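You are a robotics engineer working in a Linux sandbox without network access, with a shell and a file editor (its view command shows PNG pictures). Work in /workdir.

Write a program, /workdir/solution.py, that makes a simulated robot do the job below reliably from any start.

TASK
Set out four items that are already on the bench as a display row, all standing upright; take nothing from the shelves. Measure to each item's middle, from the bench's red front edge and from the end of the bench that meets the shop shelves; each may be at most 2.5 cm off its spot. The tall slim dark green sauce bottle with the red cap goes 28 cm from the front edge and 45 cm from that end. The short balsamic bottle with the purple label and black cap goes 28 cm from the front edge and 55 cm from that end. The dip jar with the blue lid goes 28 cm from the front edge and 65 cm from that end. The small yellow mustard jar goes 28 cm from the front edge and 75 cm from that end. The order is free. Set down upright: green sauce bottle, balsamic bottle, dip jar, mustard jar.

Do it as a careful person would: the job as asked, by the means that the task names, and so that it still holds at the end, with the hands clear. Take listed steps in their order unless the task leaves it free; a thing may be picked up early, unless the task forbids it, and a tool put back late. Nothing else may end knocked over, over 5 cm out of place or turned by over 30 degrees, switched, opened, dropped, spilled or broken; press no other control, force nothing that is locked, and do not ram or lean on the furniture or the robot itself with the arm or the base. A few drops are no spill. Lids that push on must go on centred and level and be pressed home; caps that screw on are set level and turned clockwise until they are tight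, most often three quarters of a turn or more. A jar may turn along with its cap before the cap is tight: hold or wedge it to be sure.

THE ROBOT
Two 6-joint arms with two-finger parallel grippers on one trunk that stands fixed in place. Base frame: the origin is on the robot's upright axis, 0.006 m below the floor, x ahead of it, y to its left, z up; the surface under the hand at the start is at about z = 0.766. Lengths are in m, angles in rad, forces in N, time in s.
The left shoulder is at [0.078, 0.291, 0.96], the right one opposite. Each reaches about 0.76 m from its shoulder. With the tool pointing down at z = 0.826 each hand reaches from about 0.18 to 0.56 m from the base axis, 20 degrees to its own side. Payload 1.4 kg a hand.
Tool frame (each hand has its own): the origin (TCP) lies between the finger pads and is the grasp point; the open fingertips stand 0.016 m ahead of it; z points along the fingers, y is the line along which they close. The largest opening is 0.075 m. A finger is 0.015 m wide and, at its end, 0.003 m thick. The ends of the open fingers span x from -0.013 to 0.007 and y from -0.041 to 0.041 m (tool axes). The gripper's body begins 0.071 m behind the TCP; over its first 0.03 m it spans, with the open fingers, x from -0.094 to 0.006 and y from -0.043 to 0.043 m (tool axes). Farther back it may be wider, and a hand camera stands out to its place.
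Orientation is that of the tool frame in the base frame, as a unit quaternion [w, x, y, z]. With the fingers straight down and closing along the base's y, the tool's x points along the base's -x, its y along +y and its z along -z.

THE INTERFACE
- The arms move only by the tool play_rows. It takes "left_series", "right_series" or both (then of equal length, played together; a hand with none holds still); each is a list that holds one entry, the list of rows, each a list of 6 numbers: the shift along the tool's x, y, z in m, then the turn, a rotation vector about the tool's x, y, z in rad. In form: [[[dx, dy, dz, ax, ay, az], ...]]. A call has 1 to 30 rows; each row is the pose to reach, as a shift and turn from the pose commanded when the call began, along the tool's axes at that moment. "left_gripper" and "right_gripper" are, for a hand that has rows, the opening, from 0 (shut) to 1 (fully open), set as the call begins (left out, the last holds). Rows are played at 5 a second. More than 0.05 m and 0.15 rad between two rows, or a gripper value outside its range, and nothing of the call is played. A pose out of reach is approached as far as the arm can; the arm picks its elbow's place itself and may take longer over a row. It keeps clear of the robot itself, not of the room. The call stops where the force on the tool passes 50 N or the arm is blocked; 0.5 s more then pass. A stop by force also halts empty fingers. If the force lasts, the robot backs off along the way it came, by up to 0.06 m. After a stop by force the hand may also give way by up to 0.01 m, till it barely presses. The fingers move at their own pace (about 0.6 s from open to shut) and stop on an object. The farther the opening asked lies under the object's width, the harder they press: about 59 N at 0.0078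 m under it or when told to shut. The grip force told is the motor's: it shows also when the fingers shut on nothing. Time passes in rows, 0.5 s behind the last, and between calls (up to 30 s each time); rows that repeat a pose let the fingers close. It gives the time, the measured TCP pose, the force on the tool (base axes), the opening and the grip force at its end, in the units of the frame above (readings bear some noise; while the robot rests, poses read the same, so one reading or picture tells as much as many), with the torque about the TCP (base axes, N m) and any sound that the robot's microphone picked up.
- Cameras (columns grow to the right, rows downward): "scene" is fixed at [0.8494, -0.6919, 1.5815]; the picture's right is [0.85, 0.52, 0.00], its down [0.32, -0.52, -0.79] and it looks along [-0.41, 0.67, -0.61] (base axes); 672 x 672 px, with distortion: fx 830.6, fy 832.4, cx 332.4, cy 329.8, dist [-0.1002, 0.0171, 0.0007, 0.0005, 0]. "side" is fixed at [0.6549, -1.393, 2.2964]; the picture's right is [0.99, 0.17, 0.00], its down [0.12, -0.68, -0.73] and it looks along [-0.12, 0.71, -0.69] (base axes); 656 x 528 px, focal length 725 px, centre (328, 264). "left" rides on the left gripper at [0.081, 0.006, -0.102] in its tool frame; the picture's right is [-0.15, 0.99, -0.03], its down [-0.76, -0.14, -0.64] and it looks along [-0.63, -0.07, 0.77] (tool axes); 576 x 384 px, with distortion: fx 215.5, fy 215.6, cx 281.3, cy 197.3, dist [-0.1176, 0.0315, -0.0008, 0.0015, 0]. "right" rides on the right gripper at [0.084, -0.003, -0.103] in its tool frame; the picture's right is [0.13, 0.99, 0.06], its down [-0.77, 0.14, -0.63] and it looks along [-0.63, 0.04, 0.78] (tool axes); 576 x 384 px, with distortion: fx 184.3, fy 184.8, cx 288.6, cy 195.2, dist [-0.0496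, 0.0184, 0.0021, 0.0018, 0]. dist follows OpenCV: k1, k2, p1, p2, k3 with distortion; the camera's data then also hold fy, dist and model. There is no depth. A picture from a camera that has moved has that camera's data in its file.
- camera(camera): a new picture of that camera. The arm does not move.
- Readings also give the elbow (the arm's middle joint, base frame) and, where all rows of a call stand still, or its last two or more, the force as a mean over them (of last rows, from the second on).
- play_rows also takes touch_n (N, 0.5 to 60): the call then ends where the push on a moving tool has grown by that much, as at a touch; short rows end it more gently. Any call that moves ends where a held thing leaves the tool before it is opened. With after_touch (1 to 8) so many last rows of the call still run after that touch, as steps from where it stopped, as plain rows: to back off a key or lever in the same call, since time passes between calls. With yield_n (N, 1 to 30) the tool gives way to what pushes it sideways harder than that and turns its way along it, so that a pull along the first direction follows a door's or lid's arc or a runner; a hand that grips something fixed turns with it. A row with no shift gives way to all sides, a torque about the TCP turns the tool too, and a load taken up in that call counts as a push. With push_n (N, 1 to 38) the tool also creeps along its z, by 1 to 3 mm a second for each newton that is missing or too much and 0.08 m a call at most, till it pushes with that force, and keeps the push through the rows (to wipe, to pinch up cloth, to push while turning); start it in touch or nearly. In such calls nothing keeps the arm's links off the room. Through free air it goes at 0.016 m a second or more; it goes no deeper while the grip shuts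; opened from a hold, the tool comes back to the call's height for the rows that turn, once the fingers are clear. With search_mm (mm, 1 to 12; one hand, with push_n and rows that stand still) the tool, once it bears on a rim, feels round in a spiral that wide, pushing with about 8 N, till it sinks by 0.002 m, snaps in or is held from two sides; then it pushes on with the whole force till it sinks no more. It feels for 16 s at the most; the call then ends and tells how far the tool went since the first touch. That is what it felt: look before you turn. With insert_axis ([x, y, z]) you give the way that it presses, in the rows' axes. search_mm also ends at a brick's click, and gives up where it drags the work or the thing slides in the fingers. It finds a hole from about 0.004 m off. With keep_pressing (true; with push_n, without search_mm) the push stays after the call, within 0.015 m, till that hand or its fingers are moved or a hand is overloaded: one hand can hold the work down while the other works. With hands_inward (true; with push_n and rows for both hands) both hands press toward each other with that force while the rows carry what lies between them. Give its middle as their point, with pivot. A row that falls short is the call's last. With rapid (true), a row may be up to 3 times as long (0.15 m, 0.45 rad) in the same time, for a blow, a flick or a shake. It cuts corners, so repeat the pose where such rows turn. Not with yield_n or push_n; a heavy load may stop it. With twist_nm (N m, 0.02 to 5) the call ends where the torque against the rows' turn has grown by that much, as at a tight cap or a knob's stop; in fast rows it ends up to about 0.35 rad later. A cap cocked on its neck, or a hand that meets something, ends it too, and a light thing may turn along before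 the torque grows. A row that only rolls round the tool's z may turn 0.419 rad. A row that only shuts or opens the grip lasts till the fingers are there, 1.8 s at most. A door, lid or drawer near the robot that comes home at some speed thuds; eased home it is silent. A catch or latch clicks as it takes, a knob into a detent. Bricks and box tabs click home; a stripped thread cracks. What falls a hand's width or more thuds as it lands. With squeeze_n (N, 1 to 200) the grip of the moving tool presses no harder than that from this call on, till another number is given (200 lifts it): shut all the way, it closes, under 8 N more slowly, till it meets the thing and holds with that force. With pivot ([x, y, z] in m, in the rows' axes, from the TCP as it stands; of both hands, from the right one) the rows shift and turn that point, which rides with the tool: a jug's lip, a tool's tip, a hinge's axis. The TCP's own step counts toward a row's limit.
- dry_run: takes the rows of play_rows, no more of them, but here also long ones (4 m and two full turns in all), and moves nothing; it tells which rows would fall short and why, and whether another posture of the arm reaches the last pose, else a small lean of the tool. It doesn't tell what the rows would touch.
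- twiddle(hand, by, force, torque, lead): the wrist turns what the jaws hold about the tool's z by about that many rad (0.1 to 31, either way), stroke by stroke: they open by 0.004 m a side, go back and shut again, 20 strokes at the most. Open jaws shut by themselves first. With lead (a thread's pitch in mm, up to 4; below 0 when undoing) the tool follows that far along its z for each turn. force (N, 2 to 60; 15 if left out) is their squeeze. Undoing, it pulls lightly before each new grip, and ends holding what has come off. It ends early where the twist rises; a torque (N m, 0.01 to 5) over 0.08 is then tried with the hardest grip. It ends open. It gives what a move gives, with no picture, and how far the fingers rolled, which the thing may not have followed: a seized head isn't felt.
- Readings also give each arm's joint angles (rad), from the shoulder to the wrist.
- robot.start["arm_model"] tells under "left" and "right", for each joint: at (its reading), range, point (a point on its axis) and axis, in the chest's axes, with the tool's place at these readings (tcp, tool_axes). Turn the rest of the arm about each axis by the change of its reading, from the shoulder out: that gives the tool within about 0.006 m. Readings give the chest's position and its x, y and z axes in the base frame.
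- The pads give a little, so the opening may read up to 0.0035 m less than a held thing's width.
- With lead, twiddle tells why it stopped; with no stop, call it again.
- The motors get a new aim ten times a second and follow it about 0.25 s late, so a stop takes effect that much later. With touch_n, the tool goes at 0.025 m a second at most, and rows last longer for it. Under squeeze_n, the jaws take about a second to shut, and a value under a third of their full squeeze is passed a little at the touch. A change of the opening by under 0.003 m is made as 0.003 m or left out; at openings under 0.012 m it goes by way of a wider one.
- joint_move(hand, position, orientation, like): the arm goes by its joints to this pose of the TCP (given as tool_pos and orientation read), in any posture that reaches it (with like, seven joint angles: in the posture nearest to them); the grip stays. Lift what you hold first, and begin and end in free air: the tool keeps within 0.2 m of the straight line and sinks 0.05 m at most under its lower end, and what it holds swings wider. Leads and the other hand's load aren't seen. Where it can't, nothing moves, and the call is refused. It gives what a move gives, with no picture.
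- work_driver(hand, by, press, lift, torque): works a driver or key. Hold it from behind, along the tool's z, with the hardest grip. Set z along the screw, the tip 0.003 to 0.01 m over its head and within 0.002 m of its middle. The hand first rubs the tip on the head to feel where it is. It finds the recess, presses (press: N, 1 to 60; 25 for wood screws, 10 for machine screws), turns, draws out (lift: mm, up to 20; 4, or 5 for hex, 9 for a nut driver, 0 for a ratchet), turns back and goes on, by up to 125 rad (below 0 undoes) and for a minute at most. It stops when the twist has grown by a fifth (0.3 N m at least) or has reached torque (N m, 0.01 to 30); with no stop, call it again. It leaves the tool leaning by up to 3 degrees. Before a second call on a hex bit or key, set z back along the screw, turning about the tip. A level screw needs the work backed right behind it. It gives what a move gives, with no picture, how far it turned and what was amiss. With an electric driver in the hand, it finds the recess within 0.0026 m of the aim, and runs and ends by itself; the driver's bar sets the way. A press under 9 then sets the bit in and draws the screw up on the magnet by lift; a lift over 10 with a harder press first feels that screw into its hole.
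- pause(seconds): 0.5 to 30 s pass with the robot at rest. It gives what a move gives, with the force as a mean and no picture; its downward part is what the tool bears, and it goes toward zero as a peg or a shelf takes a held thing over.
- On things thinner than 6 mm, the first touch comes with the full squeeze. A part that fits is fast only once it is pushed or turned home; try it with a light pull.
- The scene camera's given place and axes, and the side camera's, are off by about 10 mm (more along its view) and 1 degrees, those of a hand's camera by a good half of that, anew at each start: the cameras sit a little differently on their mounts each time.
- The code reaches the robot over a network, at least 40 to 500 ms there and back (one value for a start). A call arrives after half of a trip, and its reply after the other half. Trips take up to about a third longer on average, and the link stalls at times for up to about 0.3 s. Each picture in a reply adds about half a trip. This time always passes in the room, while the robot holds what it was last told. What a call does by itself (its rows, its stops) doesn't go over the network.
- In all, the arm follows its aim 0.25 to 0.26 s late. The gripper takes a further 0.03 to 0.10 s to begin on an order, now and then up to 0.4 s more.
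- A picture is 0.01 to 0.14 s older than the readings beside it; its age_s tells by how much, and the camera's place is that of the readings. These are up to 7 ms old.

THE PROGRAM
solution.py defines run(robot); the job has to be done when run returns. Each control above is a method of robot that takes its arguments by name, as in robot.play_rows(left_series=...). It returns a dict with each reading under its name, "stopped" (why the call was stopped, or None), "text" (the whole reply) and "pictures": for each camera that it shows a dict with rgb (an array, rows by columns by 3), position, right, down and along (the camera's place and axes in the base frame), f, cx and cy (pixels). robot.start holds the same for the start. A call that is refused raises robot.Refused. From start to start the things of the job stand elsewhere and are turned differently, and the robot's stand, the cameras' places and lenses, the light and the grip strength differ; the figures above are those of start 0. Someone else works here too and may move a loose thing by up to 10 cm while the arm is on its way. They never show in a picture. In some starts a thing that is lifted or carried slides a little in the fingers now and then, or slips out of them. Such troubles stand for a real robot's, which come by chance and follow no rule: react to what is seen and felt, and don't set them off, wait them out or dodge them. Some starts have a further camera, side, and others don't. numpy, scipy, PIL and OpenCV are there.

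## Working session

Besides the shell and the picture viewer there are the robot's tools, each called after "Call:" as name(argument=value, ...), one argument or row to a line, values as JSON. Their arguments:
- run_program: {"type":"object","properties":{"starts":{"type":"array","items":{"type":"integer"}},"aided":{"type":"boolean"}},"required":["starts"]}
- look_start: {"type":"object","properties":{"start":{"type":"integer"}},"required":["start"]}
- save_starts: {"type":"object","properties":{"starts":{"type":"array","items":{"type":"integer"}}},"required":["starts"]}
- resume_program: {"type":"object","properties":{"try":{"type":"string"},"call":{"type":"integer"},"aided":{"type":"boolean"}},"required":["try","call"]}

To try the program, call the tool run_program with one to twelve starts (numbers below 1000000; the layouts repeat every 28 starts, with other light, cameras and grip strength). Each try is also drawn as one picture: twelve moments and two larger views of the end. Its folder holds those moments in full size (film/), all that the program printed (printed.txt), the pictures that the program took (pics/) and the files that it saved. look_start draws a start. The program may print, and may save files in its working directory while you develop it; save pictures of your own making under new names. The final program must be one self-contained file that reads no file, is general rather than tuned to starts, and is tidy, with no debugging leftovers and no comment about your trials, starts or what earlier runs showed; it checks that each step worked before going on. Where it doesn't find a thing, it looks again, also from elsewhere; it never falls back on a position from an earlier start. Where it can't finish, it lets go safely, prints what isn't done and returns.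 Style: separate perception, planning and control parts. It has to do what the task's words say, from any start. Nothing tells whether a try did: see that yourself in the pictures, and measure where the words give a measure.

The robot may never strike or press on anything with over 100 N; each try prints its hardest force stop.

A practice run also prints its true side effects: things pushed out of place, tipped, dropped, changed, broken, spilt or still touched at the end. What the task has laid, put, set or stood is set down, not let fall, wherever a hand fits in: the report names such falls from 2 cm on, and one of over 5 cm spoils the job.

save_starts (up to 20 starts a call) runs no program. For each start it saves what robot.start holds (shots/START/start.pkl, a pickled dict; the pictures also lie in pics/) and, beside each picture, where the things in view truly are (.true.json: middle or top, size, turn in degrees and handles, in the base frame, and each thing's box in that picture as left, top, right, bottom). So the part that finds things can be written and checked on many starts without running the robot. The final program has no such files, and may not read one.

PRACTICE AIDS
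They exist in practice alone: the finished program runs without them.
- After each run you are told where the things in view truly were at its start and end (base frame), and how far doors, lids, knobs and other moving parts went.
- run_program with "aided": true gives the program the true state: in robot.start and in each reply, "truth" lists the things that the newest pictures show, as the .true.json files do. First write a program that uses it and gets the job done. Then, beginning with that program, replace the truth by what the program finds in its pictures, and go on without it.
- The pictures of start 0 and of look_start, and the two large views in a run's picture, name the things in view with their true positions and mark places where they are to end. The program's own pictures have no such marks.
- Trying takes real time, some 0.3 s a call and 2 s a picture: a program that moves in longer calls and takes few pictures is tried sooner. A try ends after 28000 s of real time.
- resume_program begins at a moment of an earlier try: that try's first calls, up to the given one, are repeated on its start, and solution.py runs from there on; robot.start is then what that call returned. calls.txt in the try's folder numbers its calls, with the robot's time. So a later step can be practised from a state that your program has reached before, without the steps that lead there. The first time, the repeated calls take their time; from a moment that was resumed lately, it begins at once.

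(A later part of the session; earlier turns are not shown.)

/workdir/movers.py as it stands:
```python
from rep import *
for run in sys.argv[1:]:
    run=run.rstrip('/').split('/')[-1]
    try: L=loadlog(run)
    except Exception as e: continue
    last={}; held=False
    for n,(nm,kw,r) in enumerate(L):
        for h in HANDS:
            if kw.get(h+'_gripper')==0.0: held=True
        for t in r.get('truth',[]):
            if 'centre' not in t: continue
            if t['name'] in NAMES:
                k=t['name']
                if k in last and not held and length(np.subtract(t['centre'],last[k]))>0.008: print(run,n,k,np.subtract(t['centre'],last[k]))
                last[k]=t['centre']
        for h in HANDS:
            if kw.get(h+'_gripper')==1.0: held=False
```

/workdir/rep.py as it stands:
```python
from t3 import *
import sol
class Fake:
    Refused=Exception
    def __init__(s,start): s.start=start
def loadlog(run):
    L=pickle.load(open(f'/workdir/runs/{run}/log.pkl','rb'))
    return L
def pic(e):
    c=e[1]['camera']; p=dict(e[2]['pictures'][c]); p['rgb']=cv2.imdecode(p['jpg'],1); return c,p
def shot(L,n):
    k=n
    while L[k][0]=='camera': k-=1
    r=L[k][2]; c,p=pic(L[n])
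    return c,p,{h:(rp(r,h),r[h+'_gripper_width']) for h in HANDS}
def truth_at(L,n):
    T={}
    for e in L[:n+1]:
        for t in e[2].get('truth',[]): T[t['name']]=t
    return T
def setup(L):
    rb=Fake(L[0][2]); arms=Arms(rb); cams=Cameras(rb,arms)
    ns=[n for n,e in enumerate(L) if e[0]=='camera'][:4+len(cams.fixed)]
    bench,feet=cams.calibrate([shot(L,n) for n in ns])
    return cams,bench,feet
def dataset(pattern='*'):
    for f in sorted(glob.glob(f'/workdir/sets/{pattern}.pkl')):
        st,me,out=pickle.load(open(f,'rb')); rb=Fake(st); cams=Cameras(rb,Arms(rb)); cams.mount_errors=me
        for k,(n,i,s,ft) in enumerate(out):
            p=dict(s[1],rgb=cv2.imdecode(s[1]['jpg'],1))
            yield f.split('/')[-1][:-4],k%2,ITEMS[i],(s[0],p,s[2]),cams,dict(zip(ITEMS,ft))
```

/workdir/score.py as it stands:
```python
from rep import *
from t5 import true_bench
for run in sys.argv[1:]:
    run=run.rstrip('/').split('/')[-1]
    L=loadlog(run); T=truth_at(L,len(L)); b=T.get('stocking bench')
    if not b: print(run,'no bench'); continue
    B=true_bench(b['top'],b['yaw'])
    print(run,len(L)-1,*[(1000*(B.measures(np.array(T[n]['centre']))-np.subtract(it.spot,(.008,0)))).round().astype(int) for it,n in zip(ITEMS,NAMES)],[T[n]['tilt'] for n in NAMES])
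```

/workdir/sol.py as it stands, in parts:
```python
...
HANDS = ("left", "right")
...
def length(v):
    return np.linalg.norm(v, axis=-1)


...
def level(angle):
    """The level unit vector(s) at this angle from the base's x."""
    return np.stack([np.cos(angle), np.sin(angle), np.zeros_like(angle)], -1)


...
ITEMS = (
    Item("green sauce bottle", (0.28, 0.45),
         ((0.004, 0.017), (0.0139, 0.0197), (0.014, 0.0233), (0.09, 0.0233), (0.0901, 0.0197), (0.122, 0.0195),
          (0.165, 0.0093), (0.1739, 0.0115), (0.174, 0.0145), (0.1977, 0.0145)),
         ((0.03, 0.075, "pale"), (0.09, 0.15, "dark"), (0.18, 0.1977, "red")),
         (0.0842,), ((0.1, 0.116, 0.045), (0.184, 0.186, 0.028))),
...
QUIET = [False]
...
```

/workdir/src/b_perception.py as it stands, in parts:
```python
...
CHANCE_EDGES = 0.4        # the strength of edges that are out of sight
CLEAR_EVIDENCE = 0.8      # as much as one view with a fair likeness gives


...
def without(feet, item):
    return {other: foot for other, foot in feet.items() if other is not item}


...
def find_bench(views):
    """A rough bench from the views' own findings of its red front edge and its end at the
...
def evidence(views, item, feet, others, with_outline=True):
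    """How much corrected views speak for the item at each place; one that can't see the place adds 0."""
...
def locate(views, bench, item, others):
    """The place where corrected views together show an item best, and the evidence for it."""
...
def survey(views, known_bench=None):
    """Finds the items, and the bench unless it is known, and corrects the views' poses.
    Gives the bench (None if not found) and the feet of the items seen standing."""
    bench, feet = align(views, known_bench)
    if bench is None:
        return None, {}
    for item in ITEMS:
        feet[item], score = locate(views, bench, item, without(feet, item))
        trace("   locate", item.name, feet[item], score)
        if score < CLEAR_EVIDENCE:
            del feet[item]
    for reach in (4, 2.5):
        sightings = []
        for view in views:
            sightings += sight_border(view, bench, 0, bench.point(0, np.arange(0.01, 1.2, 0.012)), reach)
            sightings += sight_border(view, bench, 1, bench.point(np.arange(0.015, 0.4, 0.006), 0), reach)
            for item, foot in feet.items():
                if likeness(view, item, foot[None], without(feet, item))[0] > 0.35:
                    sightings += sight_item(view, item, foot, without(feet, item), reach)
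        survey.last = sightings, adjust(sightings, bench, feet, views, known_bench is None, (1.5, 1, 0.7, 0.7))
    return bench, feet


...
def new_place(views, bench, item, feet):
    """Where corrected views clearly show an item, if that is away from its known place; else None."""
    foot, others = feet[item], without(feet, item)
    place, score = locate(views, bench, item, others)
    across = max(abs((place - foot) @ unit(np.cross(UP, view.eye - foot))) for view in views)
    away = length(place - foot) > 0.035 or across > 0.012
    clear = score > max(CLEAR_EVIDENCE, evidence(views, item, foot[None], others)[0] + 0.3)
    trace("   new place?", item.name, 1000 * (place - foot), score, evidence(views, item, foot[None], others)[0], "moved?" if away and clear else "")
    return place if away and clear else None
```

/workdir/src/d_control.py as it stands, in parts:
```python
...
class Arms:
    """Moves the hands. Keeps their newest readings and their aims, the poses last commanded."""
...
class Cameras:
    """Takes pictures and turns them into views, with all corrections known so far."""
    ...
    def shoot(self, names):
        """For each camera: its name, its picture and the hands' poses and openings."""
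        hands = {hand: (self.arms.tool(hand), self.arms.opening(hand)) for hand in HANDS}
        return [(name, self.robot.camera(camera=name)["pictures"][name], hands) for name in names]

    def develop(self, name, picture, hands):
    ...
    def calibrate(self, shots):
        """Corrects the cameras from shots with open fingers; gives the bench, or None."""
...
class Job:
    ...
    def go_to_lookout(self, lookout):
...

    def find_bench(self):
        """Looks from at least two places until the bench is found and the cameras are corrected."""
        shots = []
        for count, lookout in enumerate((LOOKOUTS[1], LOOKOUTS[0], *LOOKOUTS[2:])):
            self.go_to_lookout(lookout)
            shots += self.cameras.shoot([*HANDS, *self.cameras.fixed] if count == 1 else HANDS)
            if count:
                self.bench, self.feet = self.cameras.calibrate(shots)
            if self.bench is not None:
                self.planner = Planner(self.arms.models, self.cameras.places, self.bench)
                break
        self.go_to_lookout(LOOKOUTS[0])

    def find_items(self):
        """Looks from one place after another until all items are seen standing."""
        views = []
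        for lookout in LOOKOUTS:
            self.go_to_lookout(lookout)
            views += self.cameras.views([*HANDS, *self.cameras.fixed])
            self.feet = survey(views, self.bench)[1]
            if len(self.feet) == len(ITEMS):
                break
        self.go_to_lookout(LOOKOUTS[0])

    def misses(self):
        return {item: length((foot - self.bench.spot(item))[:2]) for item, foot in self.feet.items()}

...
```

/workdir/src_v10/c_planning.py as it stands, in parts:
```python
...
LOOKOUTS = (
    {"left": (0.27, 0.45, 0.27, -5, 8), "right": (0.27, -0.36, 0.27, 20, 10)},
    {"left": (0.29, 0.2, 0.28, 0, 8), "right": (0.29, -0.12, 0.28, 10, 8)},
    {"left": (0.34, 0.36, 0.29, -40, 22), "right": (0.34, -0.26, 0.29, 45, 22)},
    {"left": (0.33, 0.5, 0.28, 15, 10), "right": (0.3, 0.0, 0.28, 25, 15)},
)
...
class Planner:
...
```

```bash
cd /workdir && python - <<'E'
p='src/b_perception.py'; s=open(p).read()
def rep(old,new):
    global s
    assert s.count(old)==1,old
    s=s.replace(old,new)
rep('''CLEAR_EVIDENCE = 0.8      # as much as one view with a fair likeness gives
''','''FAIR_EVIDENCE = 1.5       # what a view gives that shows an item fairly well
''')
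rep('if score < CLEAR_EVIDENCE:','if score < 2 * FAIR_EVIDENCE:')
rep('max(CLEAR_EVIDENCE, evidence(views, item, foot[None], others)[0] + 0.3)','max(FAIR_EVIDENCE, evidence(views, item, foot[None], others)[0] + 1)')
open(p,'w').write(s)
p='src/c_planning.py'; s=open(p).read()
rep('''    {"left": (0.27, 0.45, 0.27, -5, 8), "right": (0.27, -0.36, 0.27, 20, 10)},
    {"left": (0.29, 0.2, 0.28, 0, 8), "right": (0.29, -0.12, 0.28, 10, 8)},
''','''    {"left": (0.3, 0.46, 0.27, -10, 25), "right": (0.3, -0.36, 0.27, 20, 30)},
    {"left": (0.29, 0.2, 0.28, 0, 8), "right": (0.29, -0.12, 0.28, 10, 8)},
    {"left": (0.27, 0.45, 0.27, -5, 8), "right": (0.27, -0.33, 0.27, 20, 10)},
''')
open(p,'w').write(s)
p='src/d_control.py'; s=open(p).read()
a=s.index('    def find_bench(self)'); b=s.index('    def misses(')
s=s[:a]+'''    def find_bench(self):
        """Looks from at least three places until the bench is found and the cameras are corrected."""
        shots = []
        for count, lookout in enumerate((*LOOKOUTS[1:3], LOOKOUTS[0], *LOOKOUTS[3:]), 1):
            self.go_to_lookout(lookout)
            shots += self.cameras.shoot(HANDS)
            if count >= 3:
                self.bench, self.feet = self.cameras.calibrate(shots + self.cameras.shoot(self.cameras.fixed))
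            if self.bench is not None:
                self.planner = Planner(self.arms.models, self.cameras.places, self.bench)
                break
        self.go_to_lookout(LOOKOUTS[0])

    def find_items(self):
        """Looks from one place after another until all items are seen standing."""
        views = []
        for lookout in LOOKOUTS:
            self.go_to_lookout(lookout)
            views += self.cameras.views(HANDS)
            self.feet = survey(views + self.cameras.views(self.cameras.fixed), self.bench)[1]
            if len(self.feet) == len(ITEMS):
                break
        self.go_to_lookout(LOOKOUTS[0])

'''+s[b:]
open(p,'w').write(s)
E
sh build.sh
cat > t15.py <<'E'
# detection rate for pretended moves; false evidence for absent items
from rep import *
QUIET[0]=True
noside='noside' in sys.argv; rng=np.random.default_rng(1); R=[]; FE=[]
for f in sorted(glob.glob('runs/'+sys.argv[1]+'/log.pkl')):
    run=f.split('/')[1]; L=loadlog(run)
    groups=[]; 
    for n,e in enumerate(L):
        if e[0]=='camera':
            if L[n-1][0]!='camera': groups.append([])
            if not(noside and e[1]['camera']=='side'): groups[-1].append(n)
    rb=Fake(L[0][2]); cams=Cameras(rb,Arms(rb))
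    bench,feet=cams.calibrate([shot(L,n) for n in groups[0]+groups[1]])
    for g in groups[2:]:
        names=[L[n][1]['camera'] for n in g]
        if names[:2]==['left','right']:
            views=[cams.develop(*shot(L,n)) for n in g]; feet=survey(views,bench)[1]
            sa=sol.search_area
            for it in feet:
                sol.search_area=lambda b,o:sa(b,o)[length(sa(b,o)-feet[it])>.12]
                FE.append((locate(views,bench,it,without(feet,it))[1],it.name))
            sol.search_area=sa
        elif 'scene' in names:
            views=[cams.develop(*shot(L,n)) for n in g if L[n][1]['camera'] not in HANDS]
            for it in feet:
                d=rng.uniform(.015,.1); f2={**feet,it:feet[it]+d*level(rng.uniform(0,7))}
                R.append((d,new_place(views,bench,it,f2) is not None))
R=np.array(R)
print([(a,R[(R[:,0]>a)&(R[:,0]<b),1].mean().round(2)) for a,b in ((.015,.025),(.025,.04),(.04,.1))],len(R),sorted(FE)[-5:])
E
(timeout 570 python t15.py '009*'  > o1.txt 2>&1 &) ; timeout 570 python t15.py '009*' noside > o2.txt 2>&1; sleep 100; cat o1.txt o2.txt
```

```text
010_start29 [ 2. -0.] worst [2 1 1 1 1] least evidence 5.99 39s
[(0.015, np.float64(0.76)), (0.025, np.float64(0.87)), (0.04, np.float64(0.94))] 489 [(np.float64(1.9741802695892585), 'mustard jar'), (np.float64(1.9815523045660965), 'mustard jar'), (np.float64(1.998667823939201), 'mustard jar'), (np.float64(2.070244826001311), 'mustard jar'), (np.float64(2.2001181513956816), 'mustard jar')]
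```

Call:
run_program(
  starts=[25,26,30,31,32,33],
  aided=true,
)

```text
start 25: the program ran to its end; ended at 287 s after 164 calls; force stops 0; side effects: none; picture: runs/011_start25/film.png
truly, at the start (base frame, m): green chilli sauce bottle middle [0.415, 0.086, 0.853], turned 151.0 degrees; stocking bench top [0.776, -0.186, 0.756], turned -94.0 degrees; balsamic bottle middle [0.455, 0.184, 0.823], turned -101.0 degrees; burger dip jar middle [0.42, -0.181, 0.806], turned -163.0 degrees; mustard jar middle [0.412, -0.058, 0.798], turned 11.0 degrees; green chilli sauce cap middle [0.415, 0.086, 0.944], turned 151.0 degrees; burger dip lid middle [0.42, -0.181, 0.851], turned -163.0 degrees; balsamic cap middle [0.455, 0.184, 0.882], turned -101.0 degrees; mustard lid middle [0.412, -0.058, 0.836], turned 11.0 degrees; tasting dish middle [0.511, -0.387, 0.771], turned -63.0 degrees; ink pad middle [0.658, -0.277, 0.764], turned -100.0 degrees
truly, at the end (base frame, m): green chilli sauce bottle middle [0.56, 0.175, 0.853], turned -174.0 degrees; stocking bench top [0.776, -0.186, 0.756], turned -94.0 degrees; balsamic bottle middle [0.559, 0.082, 0.823], turned -109.0 degrees; burger dip jar middle [0.547, -0.03, 0.806], turned -140.0 degrees; mustard jar middle [0.539, -0.121, 0.798], turned 27.0 degrees; tasting dish middle [0.511, -0.387, 0.771], turned -63.0 degrees; tasting dish middle [0.542, -0.501, 0.771], turned -118.0 degrees; green chilli sauce cap middle [0.56, 0.175, 0.944], turned -174.0 degrees; mustard lid middle [0.539, -0.121, 0.836], turned 27.0 degrees; sponge middle [0.543, -0.607, 0.773]; ink pad middle [0.658, -0.277, 0.764], turned -100.0 degrees; burger dip lid middle [0.547, -0.03, 0.851], turned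 -140.0 degrees
truly, parts that move: left stock cupboard door turns from 0 (shut) to 108 (open) degrees: 0 at the start, 0 to 0 on the way, 0 at the end; clear key slides from 0 (shut) to 3 (open) mm: -0 at the start, -0 to -0 on the way, -0 at the end; power switch slides from 0 (shut) to 10 (open) mm: 10 at the start, 10 to 10 on the way, 10 at the end; print key slides from 0 (shut) to 3 (open) mm: -0 at the start, -0 to -0 on the way, -0 at the end; label printer hood turns from 0 (shut) to 100 (open) degrees: -0 at the start, -0 to -0 on the way, -0 at the end; top drawer slides from 0 (shut) to 645 (open) mm: 0 at the start, 0 to 0 on the way, 0 at the end; second drawer slides from 0 (shut) to 645 (open) mm: 0 at the start, 0 to 0 on the way, 0 at the end
Looking again, since the left hand fell short (stopped in row 10 (left hand): the held thing left the tool; the commanded pose is now the measured one).
Done: the green sauce bottle stands 0.6 cm from its spot.
Done: the balsamic bottle stands 1.2 cm from its spot.
Done: the dip jar stands 1.1 cm from its spot.
Done: the mustard jar stands 0.4 cm from its spot.

start 26: the program ran to its end; ended at 407 s after 186 calls; force stops 0; side effects: none; picture: runs/011_start26/film.png
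truly, at the start (base frame, m): green chilli sauce bottle middle [0.396, 0.087, 0.862], turned 107.0 degrees; stocking bench top [0.811, -0.115, 0.765], turned -89.0 degrees; balsamic bottle middle [0.41, 0.263, 0.832], turned -4.0 degrees; burger dip jar middle [0.468, -0.157, 0.815], turned 119.0 degrees; mustard jar middle [0.442, -0.015, 0.807], turned 129.0 degrees; green chilli sauce cap middle [0.396, 0.087, 0.953], turned 107.0 degrees; balsamic cap middle [0.41, 0.263, 0.891], turned -4.0 degrees; burger dip lid middle [0.468, -0.157, 0.86], turned 119.0 degrees; mustard lid middle [0.442, -0.015, 0.845], turned 129.0 degrees; tasting dish middle [0.568, -0.298, 0.78], turned -125.0 degrees; ink pad middle [0.696, -0.217, 0.773], turned -133.0 degrees
truly, at the end (base frame, m): green chilli sauce bottle middle [0.576, 0.233, 0.862], turned 135.0 degrees; stocking bench top [0.811, -0.115, 0.765], turned -89.0 degrees; balsamic bottle middle [0.564, 0.138, 0.832], turned -34.0 degrees; burger dip jar middle [0.565, 0.029, 0.815], turned 148.0 degrees; mustard jar middle [0.568, -0.059, 0.807], turned 147.0 degrees; green chilli sauce cap middle [0.576, 0.233, 0.953], turned 135.0 degrees; tasting dish middle [0.568, -0.298, 0.78], turned -125.0 degrees; tasting dish middle [0.575, -0.443, 0.78], turned -34.0 degrees; mustard lid middle [0.568, -0.059, 0.845], turned 147.0 degrees; balsamic cap middle [0.564, 0.138, 0.891], turned -34.0 degrees; sponge middle [0.611, -0.552, 0.782]
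truly, parts that move: top drawer slides from 0 (shut) to 645 (open) mm: 0 at the start, 0 to 0 on the way, 0 at the end; second drawer slides from 0 (shut) to 645 (open) mm: 0 at the start, 0 to 0 on the way, 0 at the end; power switch slides from 0 (shut) to 10 (open) mm: 10 at the start, 10 to 10 on the way, 10 at the end; print key slides from 0 (shut) to 3 (open) mm: -0 at the start, -0 to -0 on the way, -0 at the end; clear key slides from 0 (shut) to 3 (open) mm: -0 at the start, -0 to -0 on the way, -0 at the end; left stock cupboard door turns from 0 (shut) to 108 (open) degrees: 0 at the start, 0 to 0 on the way, 0 at the end
Looking again, since the left hand fell short (stopped in row 3 (left hand): the held thing left the tool; the commanded pose is now the measured one).
Looking again, since the left hand fell short (stopped in row 7 (left hand): the held thing left the tool; the commanded pose is now the measured one).
Done: the green sauce bottle stands 1.7 cm from its spot.
Done: the balsamic bottle stands 0.7 cm from its spot.
Done: the dip jar stands 0.5 cm from its spot.
Done: the mustard jar stands 0.8 cm from its spot.

start 30: the program ran to its end; ended at 247 s after 140 calls; force stops 0; side effects: none; picture: runs/011_start30/film.png
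truly, at the start (base frame, m): green chilli sauce bottle middle [0.409, 0.105, 0.864], turned 54.0 degrees; balsamic bottle middle [0.377, 0.212, 0.834], turned -169.0 degrees; burger dip jar middle [0.336, -0.169, 0.817], turned 8.0 degrees; mustard jar middle [0.334, -0.047, 0.809], turned 45.0 degrees; green chilli sauce cap middle [0.409, 0.105, 0.955], turned 54.0 degrees; balsamic cap middle [0.377, 0.212, 0.893], turned -169.0 degrees; mustard lid middle [0.334, -0.047, 0.847], turned 45.0 degrees; burger dip lid middle [0.336, -0.169, 0.862], turned 8.0 degrees; rubber stamp middle [0.614, -0.14, 0.806], turned -41.0 degrees; tasting dish middle [0.481, -0.371, 0.782], turned -67.0 degrees; ink pad middle [0.623, -0.273, 0.775], turned -118.0 degrees
truly, at the end (base frame, m): green chilli sauce bottle middle [0.512, 0.212, 0.864], turned 93.0 degrees; stocking bench top [0.728, -0.158, 0.767], turned -93.0 degrees; balsamic bottle middle [0.498, 0.109, 0.834], turned -170.0 degrees; burger dip jar middle [0.499, 0.012, 0.817], turned -1.0 degrees; mustard jar middle [0.488, -0.089, 0.809], turned 18.0 degrees; tasting dish middle [0.481, -0.371, 0.782], turned -67.0 degrees; green chilli sauce cap middle [0.512, 0.212, 0.955], turned 93.0 degrees; tasting dish middle [0.535, -0.466, 0.782], turned -66.0 degrees; mustard lid middle [0.488, -0.089, 0.847], turned 18.0 degrees; sponge middle [0.497, -0.58, 0.783]; ink pad middle [0.623, -0.273, 0.775], turned -118.0 degrees; teaspoon middle [0.616, -0.437, 0.774], turned -81.0 degrees; paper cup middle [0.618, -0.567, 0.823], turned -93.0 degrees; balsamic cap middle [0.498, 0.109, 0.893], turned -170.0 degrees; rubber stamp middle [0.614, -0.14, 0.806], turned -41.0 degrees
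truly, parts that move: print key slides from 0 (shut) to 3 (open) mm: -0 at the start, -0 to -0 on the way, -0 at the end; clear key slides from 0 (shut) to 3 (open) mm: -0 at the start, -0 to -0 on the way, -0 at the end; power switch slides from 0 (shut) to 10 (open) mm: 10 at the start, 10 to 10 on the way, 10 at the end; label printer hood turns from 0 (shut) to 100 (open) degrees: -0 at the start, -0 to -0 on the way, -0 at the end; left stock cupboard door turns from 0 (shut) to 108 (open) degrees: 0 at the start, 0 to 0 on the way, 0 at the end
Done: the green sauce bottle stands 1.2 cm from its spot.
Done: the balsamic bottle stands 0.4 cm from its spot.
Done: the dip jar stands 1.0 cm from its spot.
Done: the mustard jar stands 0.6 cm from its spot.

start 31: the program ran to its end; ended at 223 s after 131 calls; force stops 0; side effects: none; picture: runs/011_start31/film.png
truly, at the start (base frame, m): green chilli sauce bottle middle [0.349, 0.141, 0.849], turned -98.0 degrees; balsamic bottle middle [0.37, 0.271, 0.819], turned -116.0 degrees; burger dip jar middle [0.38, -0.189, 0.802], turned 42.0 degrees; mustard jar middle [0.385, -0.079, 0.794], turned -24.0 degrees; green chilli sauce cap middle [0.349, 0.141, 0.94], turned -98.0 degrees; mustard lid middle [0.385, -0.079, 0.832], turned -24.0 degrees; burger dip lid middle [0.38, -0.189, 0.847], turned 42.0 degrees; balsamic cap middle [0.37, 0.271, 0.878], turned -116.0 degrees; rubber stamp middle [0.625, -0.085, 0.791], turned -104.0 degrees; tasting dish middle [0.465, -0.364, 0.767], turned -43.0 degrees; ink pad middle [0.606, -0.269, 0.76], turned -101.0 degrees
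truly, at the end (base frame, m): green chilli sauce bottle middle [0.511, 0.167, 0.849], turned -56.0 degrees; stocking bench top [0.723, -0.194, 0.752], turned -94.0 degrees; balsamic bottle middle [0.496, 0.069, 0.819], turned -161.0 degrees; burger dip jar middle [0.495, -0.038, 0.802], turned 50.0 degrees; mustard jar middle [0.489, -0.124, 0.794], turned -18.0 degrees; tasting dish middle [0.465, -0.364, 0.767], turned -43.0 degrees; tasting dish middle [0.477, -0.478, 0.767], turned -72.0 degrees; mustard lid middle [0.489, -0.124, 0.832], turned -18.0 degrees; green chilli sauce cap middle [0.511, 0.167, 0.94], turned -56.0 degrees; ink pad middle [0.606, -0.269, 0.76], turned -101.0 degrees; burger dip lid middle [0.495, -0.038, 0.847], turned 50.0 degrees; sponge middle [0.49, -0.614, 0.768]; teaspoon middle [0.589, -0.462, 0.759], turned -85.0 degrees
truly, parts that move: clear key slides from 0 (shut) to 3 (open) mm: -0 at the start, -0 to -0 on the way, -0 at the end; power switch slides from 0 (shut) to 10 (open) mm: 10 at the start, 10 to 10 on the way, 10 at the end; print key slides from 0 (shut) to 3 (open) mm: -0 at the start, -0 to -0 on the way, -0 at the end
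Done: the green sauce bottle stands 1.0 cm from its spot.
Done: the balsamic bottle stands 0.2 cm from its spot.
Done: the dip jar stands 1.0 cm from its spot.
Done: the mustard jar stands 1.0 cm from its spot.

start 32: the program ran to its end; ended at 287 s after 134 calls; force stops 0; side effects: none; picture: runs/011_start32/film.png
truly, at the start (base frame, m): green chilli sauce bottle middle [0.406, 0.038, 0.856], turned 166.0 degrees; stocking bench top [0.811, -0.135, 0.759], turned -88.0 degrees; balsamic bottle middle [0.415, 0.171, 0.825], turned 2.0 degrees; burger dip jar middle [0.486, -0.163, 0.809], turned -75.0 degrees; mustard jar middle [0.476, -0.071, 0.8], turned -161.0 degrees; green chilli sauce cap middle [0.406, 0.038, 0.947], turned 166.0 degrees; balsamic cap middle [0.415, 0.171, 0.884], turned 2.0 degrees; mustard lid middle [0.476, -0.071, 0.839], turned -161.0 degrees; burger dip lid middle [0.486, -0.163, 0.853], turned -75.0 degrees; tasting dish middle [0.556, -0.375, 0.774], turned -117.0 degrees
truly, at the end (base frame, m): green chilli sauce bottle middle [0.563, 0.199, 0.856], turned -171.0 degrees; stocking bench top [0.811, -0.135, 0.759], turned -88.0 degrees; balsamic bottle middle [0.567, 0.107, 0.825], turned 1.0 degrees; burger dip jar middle [0.562, 0.011, 0.809], turned -66.0 degrees; mustard jar middle [0.568, -0.089, 0.8], turned -128.0 degrees; tasting dish middle [0.556, -0.375, 0.774], turned -117.0 degrees; green chilli sauce cap middle [0.563, 0.199, 0.947], turned -171.0 degrees; mustard lid middle [0.568, -0.089, 0.839], turned -128.0 degrees
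truly, parts that move: top drawer slides from 0 (shut) to 645 (open) mm: 0 at the start, 0 to 0 on the way, 0 at the end; power switch slides from 0 (shut) to 10 (open) mm: 10 at the start, 10 to 10 on the way, 10 at the end; second drawer slides from 0 (shut) to 645 (open) mm: 0 at the start, 0 to 0 on the way, 0 at the end; label printer hood turns from 0 (shut) to 100 (open) degrees: -0 at the start, -0 to -0 on the way, -0 at the end; clear key slides from 0 (shut) to 3 (open) mm: -0 at the start, -0 to -0 on the way, -0 at the end; check scale tare button slides from 0 (shut) to 2 (open) mm: -0 at the start, -0 to -0 on the way, -0 at the end; left stock cupboard door turns from 0 (shut) to 108 (open) degrees: 0 at the start, 0 to 0 on the way, 0 at the end; print key slides from 0 (shut) to 3 (open) mm: -0 at the start, -0 to -0 on the way, -0 at the end
Looking again, since the right hand fell short (out of reach).
Done: the green sauce bottle stands 1.0 cm from its spot.
Done: the balsamic bottle stands 0.9 cm from its spot.
Done: the dip jar stands 0.6 cm from its spot.
Done: the mustard jar stands 0.6 cm from its spot.

start 33: the program ran to its end; ended at 230 s after 113 calls; force stops 0; side effects: none; picture: runs/011_start33/film.png
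truly, at the start (base frame, m): green chilli sauce bottle middle [0.405, 0.11, 0.864], turned 130.0 degrees; stocking bench top [0.807, -0.135, 0.767], turned -89.0 degrees; balsamic bottle middle [0.398, 0.189, 0.834], turned 74.0 degrees; burger dip jar middle [0.459, -0.18, 0.817], turned 109.0 degrees; mustard jar middle [0.464, -0.038, 0.809], turned -148.0 degrees; green chilli sauce cap middle [0.405, 0.11, 0.955], turned 130.0 degrees; mustard lid middle [0.464, -0.038, 0.847], turned -148.0 degrees; burger dip lid middle [0.459, -0.18, 0.862], turned 109.0 degrees; balsamic cap middle [0.398, 0.189, 0.893], turned 74.0 degrees
truly, at the end (base frame, m): green chilli sauce bottle middle [0.563, 0.207, 0.864], turned 116.0 degrees; stocking bench top [0.807, -0.135, 0.767], turned -89.0 degrees; balsamic bottle middle [0.561, 0.113, 0.834], turned 48.0 degrees; burger dip jar middle [0.56, 0.001, 0.817], turned 145.0 degrees; mustard jar middle [0.563, -0.087, 0.809], turned -119.0 degrees; green chilli sauce cap middle [0.563, 0.207, 0.955], turned 116.0 degrees; tasting dish middle [0.578, -0.301, 0.782], turned -50.0 degrees; mustard lid middle [0.563, -0.087, 0.847], turned -119.0 degrees; tasting dish middle [0.642, -0.478, 0.782], turned -79.0 degrees; balsamic cap middle [0.561, 0.113, 0.893], turned 48.0 degrees
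truly, parts that move: power switch slides from 0 (shut) to 10 (open) mm: 10 at the start, 10 to 10 on the way, 10 at the end; top drawer slides from 0 (shut) to 645 (open) mm: 0 at the start, 0 to 0 on the way, 0 at the end; print key slides from 0 (shut) to 3 (open) mm: -0 at the start, -0 to -0 on the way, -0 at the end; clear key slides from 0 (shut) to 3 (open) mm: -0 at the start, -0 to -0 on the way, -0 at the end; second drawer slides from 0 (shut) to 645 (open) mm: 0 at the start, 0 to 0 on the way, 0 at the end; left stock cupboard door turns from 0 (shut) to 108 (open) degrees: 0 at the start, 0 to 0 on the way, 0 at the end
Looking again, since the right hand fell short (out of reach).
Done: the green sauce bottle stands 1.1 cm from its spot.
Done: the balsamic bottle stands 0.9 cm from its spot.
Done: the dip jar stands 0.8 cm from its spot.
Done: the mustard jar stands 0.6 cm from its spot.
```

```bash
cd /workdir && python score.py runs/011*; python movers.py runs/011*; grep -h "moved?" runs/011*/trace.txt; grep -h locate runs/011*/trace.txt | awk '{print $NF}' | sort -n | head -5; tr -d '\0' < o1.txt | cut -c1-500
```

```text
011_start25 164 [5 2] [10 -5] [6 7] [ 5 -1] [0, 0, 0, 0]
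011_start26 186 [17 -5] [  3 -10] [ 2 -1] [  4 -13] [0, 0, 0, 0]
011_start30 140 [ 10 -11] [ 2 -8] [  8 -11] [ 2 -9] [0, 0, 0, 0]
011_start31 131 [9 2] [1 0] [7 7] [ 7 -7] [0, 0, 0, 0]
011_start32 134 [9 5] [10 -3] [ 2 -8] [ 4 -7] [0, 0, 0, 0]
011_start33 113 [8 1] [ 4 -5] [1 7] [ 2 -5] [0, 0, 0, 0]
7.120
7.127
7.236
7.268
7.841
010_start29 [ 2. -0.] worst [2 1 1 1 1] least evidence 5.99 39s
```

```bash
cd /workdir && for s in 25 26; do grep -n -B7 -A16 "STOP" runs/011_start$s/trace.txt | cut -c1-170 | grep -v camera; echo ======; done; for s in 32 33; do grep -n -B12 -A6 -m1 "out of reach" runs/011_start$s/trace.txt | cut -c1-400; done
```

```text
257-   moved left left over [ 4.947 -0.994 27.706] [-0.841 -3.897 -0.309]
258-#102 t 179.100 {} left 3 [0.549, 0.166, 0.8873] F [-2.2, -0.2, -6.4] w 0.046 33.6 
259-      TRUE green chilli sauce bottle [0.546, 0.172, 0.856] tilt 6 foot 0.757 cap [0.556, 0.17, 0.947]
260-   moved left left over [ 9.747 -2.594 35.306] [-1.137 -5.606 -0.42 ]
261-#103 t 180.300 {} left 3 [0.5493, 0.1661, 0.8951] F [0.1, 0.0, -7.5] w 0.046 33.2 
262-      TRUE green chilli sauce bottle [0.546, 0.172, 0.864] tilt 6 foot 0.765 cap [0.556, 0.17, 0.954]
263-   moved left left over [ 9.447 -2.694 35.106] [-1.189 -5.478 -0.501]
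264:#104 t 183.600 {} left 13 [0.5763, 0.189, 0.9277] F [0.2, 0.2, 0.3] w 0.0226 33.7 STOP stopped in row 10 (left hand): the held thing left the tool; the commanded pose
265-      TRUE green chilli sauce bottle [0.544, 0.205, 0.853] tilt 0 foot 0.756 cap [0.544, 0.205, 0.944]
266-   moved left left over [ -7.996 -18.451   2.506] [-0.316  0.225  7.372]
267-PRINT Looking again, since the left hand fell short (stopped in row 10 (left hand): the held thing left the tool; the commanded pose is now the measured one).
268-#105 t 184.800 {} left 3 [0.5768, 0.1886, 0.928] F [3.2, 0.5, 3.2] w 0.0226 32.8 
269-      TRUE green chilli sauce bottle [0.545, 0.205, 0.853] tilt 1 foot 0.756 cap [0.544, 0.205, 0.944]
270-#106 t 186.100 {} left 3 [0.579, 0.1891, 0.9285] F [0.0, 0.3, 2.6] w 0.0226 33.0 
271-      TRUE green chilli sauce bottle [0.548, 0.205, 0.854] tilt 1 foot 0.756 cap [0.546, 0.204, 0.945]
272-#107 t 187.300 {'squeeze_n': 40.0, 'left_gripper': 0.38} left 3 [0.5779, 0.1891, 0.9265] F [-0.37, 0.26, 2.93] w 0.0287 0.0 
273-      TRUE green chilli sauce bottle [0.55, 0.205, 0.853] tilt 0 foot 0.756 cap [0.55, 0.205, 0.944]
274-#108 t 188.900 {'squeeze_n': 40.0, 'left_gripper': 1.0} left 3 [0.5777, 0.1886, 0.9246] F [-1.06, 0.52, 2.49] w 0.075 0.0 
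275-#109 t 191.500 {} left 10 [0.5197, 0.2093, 0.9913] F [3.7, -0.9, 0.2] w 0.075 0.0 
276-way 0.000
277-#110 t 194.800 {} left 13 [0.3001, 0.4562, 1.0236] F [-2.2, -3.0, -2.5] w 0.075 0.1 
======
51-   new place? green sauce bottle [-0.875  2.29   0.   ] 3.591 3.584 
52-   new place? dip jar [-0.364 -1.205  0.   ] 2.863 2.879 
53-   new place? mustard jar [-0.121 -0.601  0.   ] 2.701 2.714 
54-#24 t 48.200 {} left 3 [0.401, 0.2664, 0.8449] F [-1.2, -0.6, -4.3] w 0.0435 37.5 
55-      TRUE balsamic bottle [0.401, 0.264, 0.833] tilt 3 foot 0.765 cap [0.403, 0.264, 0.891]
56-   moved left left over [ 6.07  -1.684 10.575] [-0.318 -2.066  0.03 ]
57:#25 t 50.200 {} left 3 [0.4124, 0.2649, 0.8671] F [-2.0, -0.7, 0.2] w 0.0248 36.1 STOP stopped in row 3 (left hand): the held thing left the tool; the commanded pose i
58-      TRUE balsamic bottle [0.39, 0.264, 0.832] tilt 0 foot 0.765 cap [0.39, 0.264, 0.891]
59-   moved left left over [-5.33  -0.184 -1.125] [0.182 0.783 0.179]
60-PRINT Looking again, since the left hand fell short (stopped in row 3 (left hand): the held thing left the tool; the commanded pose is now the measured one).
61-#26 t 51.800 {} left 3 [0.4148, 0.2637, 0.8669] F [-1.0, 0.0, 2.8] w 0.0248 37.3 
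62-      TRUE balsamic bottle [0.393, 0.264, 0.832] tilt 1 foot 0.765 cap [0.392, 0.263, 0.891]
63-#27 t 53.500 {} left 3 [0.4196, 0.2635, 0.8674] F [-0.1, -0.1, 3.8] w 0.0248 37.4 
64-      TRUE balsamic bottle [0.398, 0.263, 0.832] tilt 2 foot 0.765 cap [0.397, 0.263, 0.891]
65-#28 t 55.400 {'squeeze_n': 40.0, 'left_gripper': 0.41} left 3 [0.4183, 0.2637, 0.8645] F [-0.34, -0.17, 2.45] w 0.0308 0.0 
66-      TRUE balsamic bottle [0.4, 0.263, 0.832] tilt 0 foot 0.765 cap [0.4, 0.263, 0.891]
67-#29 t 57.500 {'squeeze_n': 40.0, 'left_gripper': 1.0} left 3 [0.4152, 0.264, 0.8606] F [-0.08, -0.24, 1.91] w 0.0748 0.1 
68-#30 t 60.500 {} left 10 [0.3448, 0.2665, 0.9263] F [1.0, 1.5, -2.7] w 0.0748 0.1 
69-way 0.000
70-#31 t 63.600 {} left 10 [0.2964, 0.4582, 1.0303] F [-2.8, -3.1, -2.4] w 0.0748 0.0 
--
111-   new place? mustard jar [-0.198 -0.241  0.   ] 2.720 2.736 
112-#47 t 96.300 {} left 3 [0.3938, 0.2632, 0.841] F [-0.1, 0.3, -3.7] w 0.0435 37.7 
113-      TRUE balsamic bottle [0.391, 0.263, 0.832] tilt 2 foot 0.765 cap [0.393, 0.263, 0.891]
114-   moved left left over [ 7.181  0.585 11.164] [-0.52  -2.141 -0.118]
115-#48 t 97.900 {} left 3 [0.3914, 0.2637, 0.849] F [-0.2, -0.2, -4.8] w 0.0435 37.4 
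116-      TRUE balsamic bottle [0.388, 0.263, 0.84] tilt 3 foot 0.773 cap [0.391, 0.263, 0.899]
117-   moved left left over [ 9.581  0.085 14.064] [-0.561 -2.755 -0.24 ]
118:#49 t 101.000 {} left 20 [0.4583, 0.2265, 0.8633] F [1.0, -0.1, 1.1] w 0.0232 36.6 STOP stopped in row 7 (left hand): the held thing left the tool; the commanded pose
119-      TRUE balsamic bottle [0.427, 0.233, 0.832] tilt 1 foot 0.765 cap [0.427, 0.233, 0.891]
120-   moved left left over [115.584 -95.699  -0.236] [-0.431  0.134 -9.022]
121-PRINT Looking again, since the left hand fell short (stopped in row 7 (left hand): the held thing left the tool; the commanded pose is now the measured one).
122-#50 t 102.600 {} left 3 [0.4601, 0.2265, 0.8633] F [-0.2, -0.4, 3.2] w 0.0232 37.3 
123-      TRUE balsamic bottle [0.429, 0.233, 0.832] tilt 1 foot 0.765 cap [0.429, 0.233, 0.891]
124-#51 t 104.200 {} left 3 [0.4648, 0.2255, 0.8636] F [0.2, 1.0, 5.2] w 0.0232 37.0 
125-      TRUE balsamic bottle [0.434, 0.232, 0.832] tilt 1 foot 0.765 cap [0.433, 0.232, 0.891]
126-#52 t 106.000 {'squeeze_n': 40.0, 'left_gripper': 0.39} left 3 [0.4616, 0.2253, 0.8592] F [-0.01, 0.46, 2.04] w 0.0292 0.0 
127-      TRUE balsamic bottle [0.435, 0.231, 0.832] tilt 0 foot 0.765 cap [0.435, 0.231, 0.891]
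128-#53 t 107.900 {'squeeze_n': 40.0, 'left_gripper': 1.0} left 3 [0.4614, 0.2254, 0.8587] F [-0.43, 0.52, 1.58] w 0.0748 0.0 
129-#54 t 110.800 {} left 10 [0.3981, 0.2412, 0.93] F [1.8, -1.8, -0.4] w 0.0748 0.1 
130-way 0.000
131-#55 t 114.100 {} left 11 [0.2989, 0.4588, 1.0292] F [-1.4, -4.9, -4.0] w 0.0748 0.0 
======
1:#1 t 1.400 {'left_gripper': 1.0, 'right_gripper': 1.0} left 7 [0.3101, 0.1245, 1.035] F [-4.4, 3.2, -4.1] w 0.0749 0.2 right 7 [0.3222, -0.0867, 1.0295] F [-2.2, -3.7, -4.1] w 0.0749 0.1  right hand out of reach, approached as far as the arm can: row 3 (row 3: joint 4 at its end (1 is at the shoulder); short by 0.004 m and 0.0 rad)
2-      TRUE green chilli sauce bottle [0.406, 0.038, 0.856] tilt 0 foot 0.759 cap [0.406, 0.038, 0.947]
3-      TRUE balsamic bottle [0.415, 0.171, 0.825] tilt 0 foot 0.759 cap [0.415, 0.171, 0.884]
4-      TRUE burger dip jar [0.486, -0.163, 0.809] tilt 0 foot 0.759 cap [0.486, -0.163, 0.853]
5-      TRUE mustard jar [0.476, -0.071, 0.8] tilt 0 foot 0.759 cap [0.476, -0.071, 0.839]
6-#2 camera left
7-#3 camera right
54-#23 t 44.600 {} right 3 [0.4044, 0.1061, 0.8864] F [-0.2, 0.0, -4.8] w 0.0458 36.0 
55-      TRUE green chilli sauce bottle [0.402, 0.104, 0.865] tilt 3 foot 0.767 cap [0.405, 0.107, 0.956]
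56-   moved right left over [ 4.323  6.976 19.227] [ 2.151 -1.691  0.22 ]
57-#24 t 46.000 {} right 3 [0.4013, 0.103, 0.8871] F [0.2, -1.7, -5.0] w 0.0458 36.2 
58-      TRUE green chilli sauce bottle [0.399, 0.1, 0.865] tilt 5 foot 0.767 cap [0.404, 0.105, 0.956]
59-   moved right left over [ 7.423 10.076 28.827] [ 3.389 -2.815  0.242]
60-#25 t 47.400 {} right 3 [0.3995, 0.1007, 0.8906] F [-1.0, -0.6, -6.2] w 0.0458 36.4 
61-      TRUE green chilli sauce bottle [0.396, 0.097, 0.869] tilt 6 foot 0.769 cap [0.403, 0.104, 0.959]
62-   moved right left over [ 9.223 12.376 34.927] [ 4.337 -3.629  0.204]
63-#26 t 48.600 {} right 2 [0.3994, 0.1006, 0.8972] F [-0.9, -0.1, -5.5] w 0.0458 36.5 
64-      TRUE green chilli sauce bottle [0.396, 0.097, 0.875] tilt 6 foot 0.776 cap [0.403, 0.104, 0.966]
65-   moved right left over [ 9.323 12.476 34.427] [ 4.235 -3.576  0.319]
66:#27 t 54.000 {} right 24 [0.5593, 0.2082, 0.906] F [0.1, 0.2, -1.6] w 0.0458 36.3  right hand out of reach, approached as far as the arm can: row 23 (row 23: the arm is stretched; short by 0.003 m and 0.0 rad)
67-      TRUE green chilli sauce bottle [0.56, 0.207, 0.885] tilt 4 foot 0.786 cap [0.565, 0.211, 0.976]
68-   moved right left over [ 6.591 12.358 25.627] [ 3.072 -3.289  0.638]
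69-PRINT Looking again, since the right hand fell short (out of reach).
70-#28 t 55.400 {} right 3 [0.5587, 0.2077, 0.8934] F [1.8, 0.6, -2.0] w 0.0458 36.1 
71-      TRUE green chilli sauce bottle [0.558, 0.205, 0.868] tilt 6 foot 0.769 cap [0.565, 0.211, 0.959]
72-#29 t 57.300 {} right 5 [0.5624, 0.2109, 0.8895] F [-2.8, -2.0, -0.8] w 0.0458 36.1 
```

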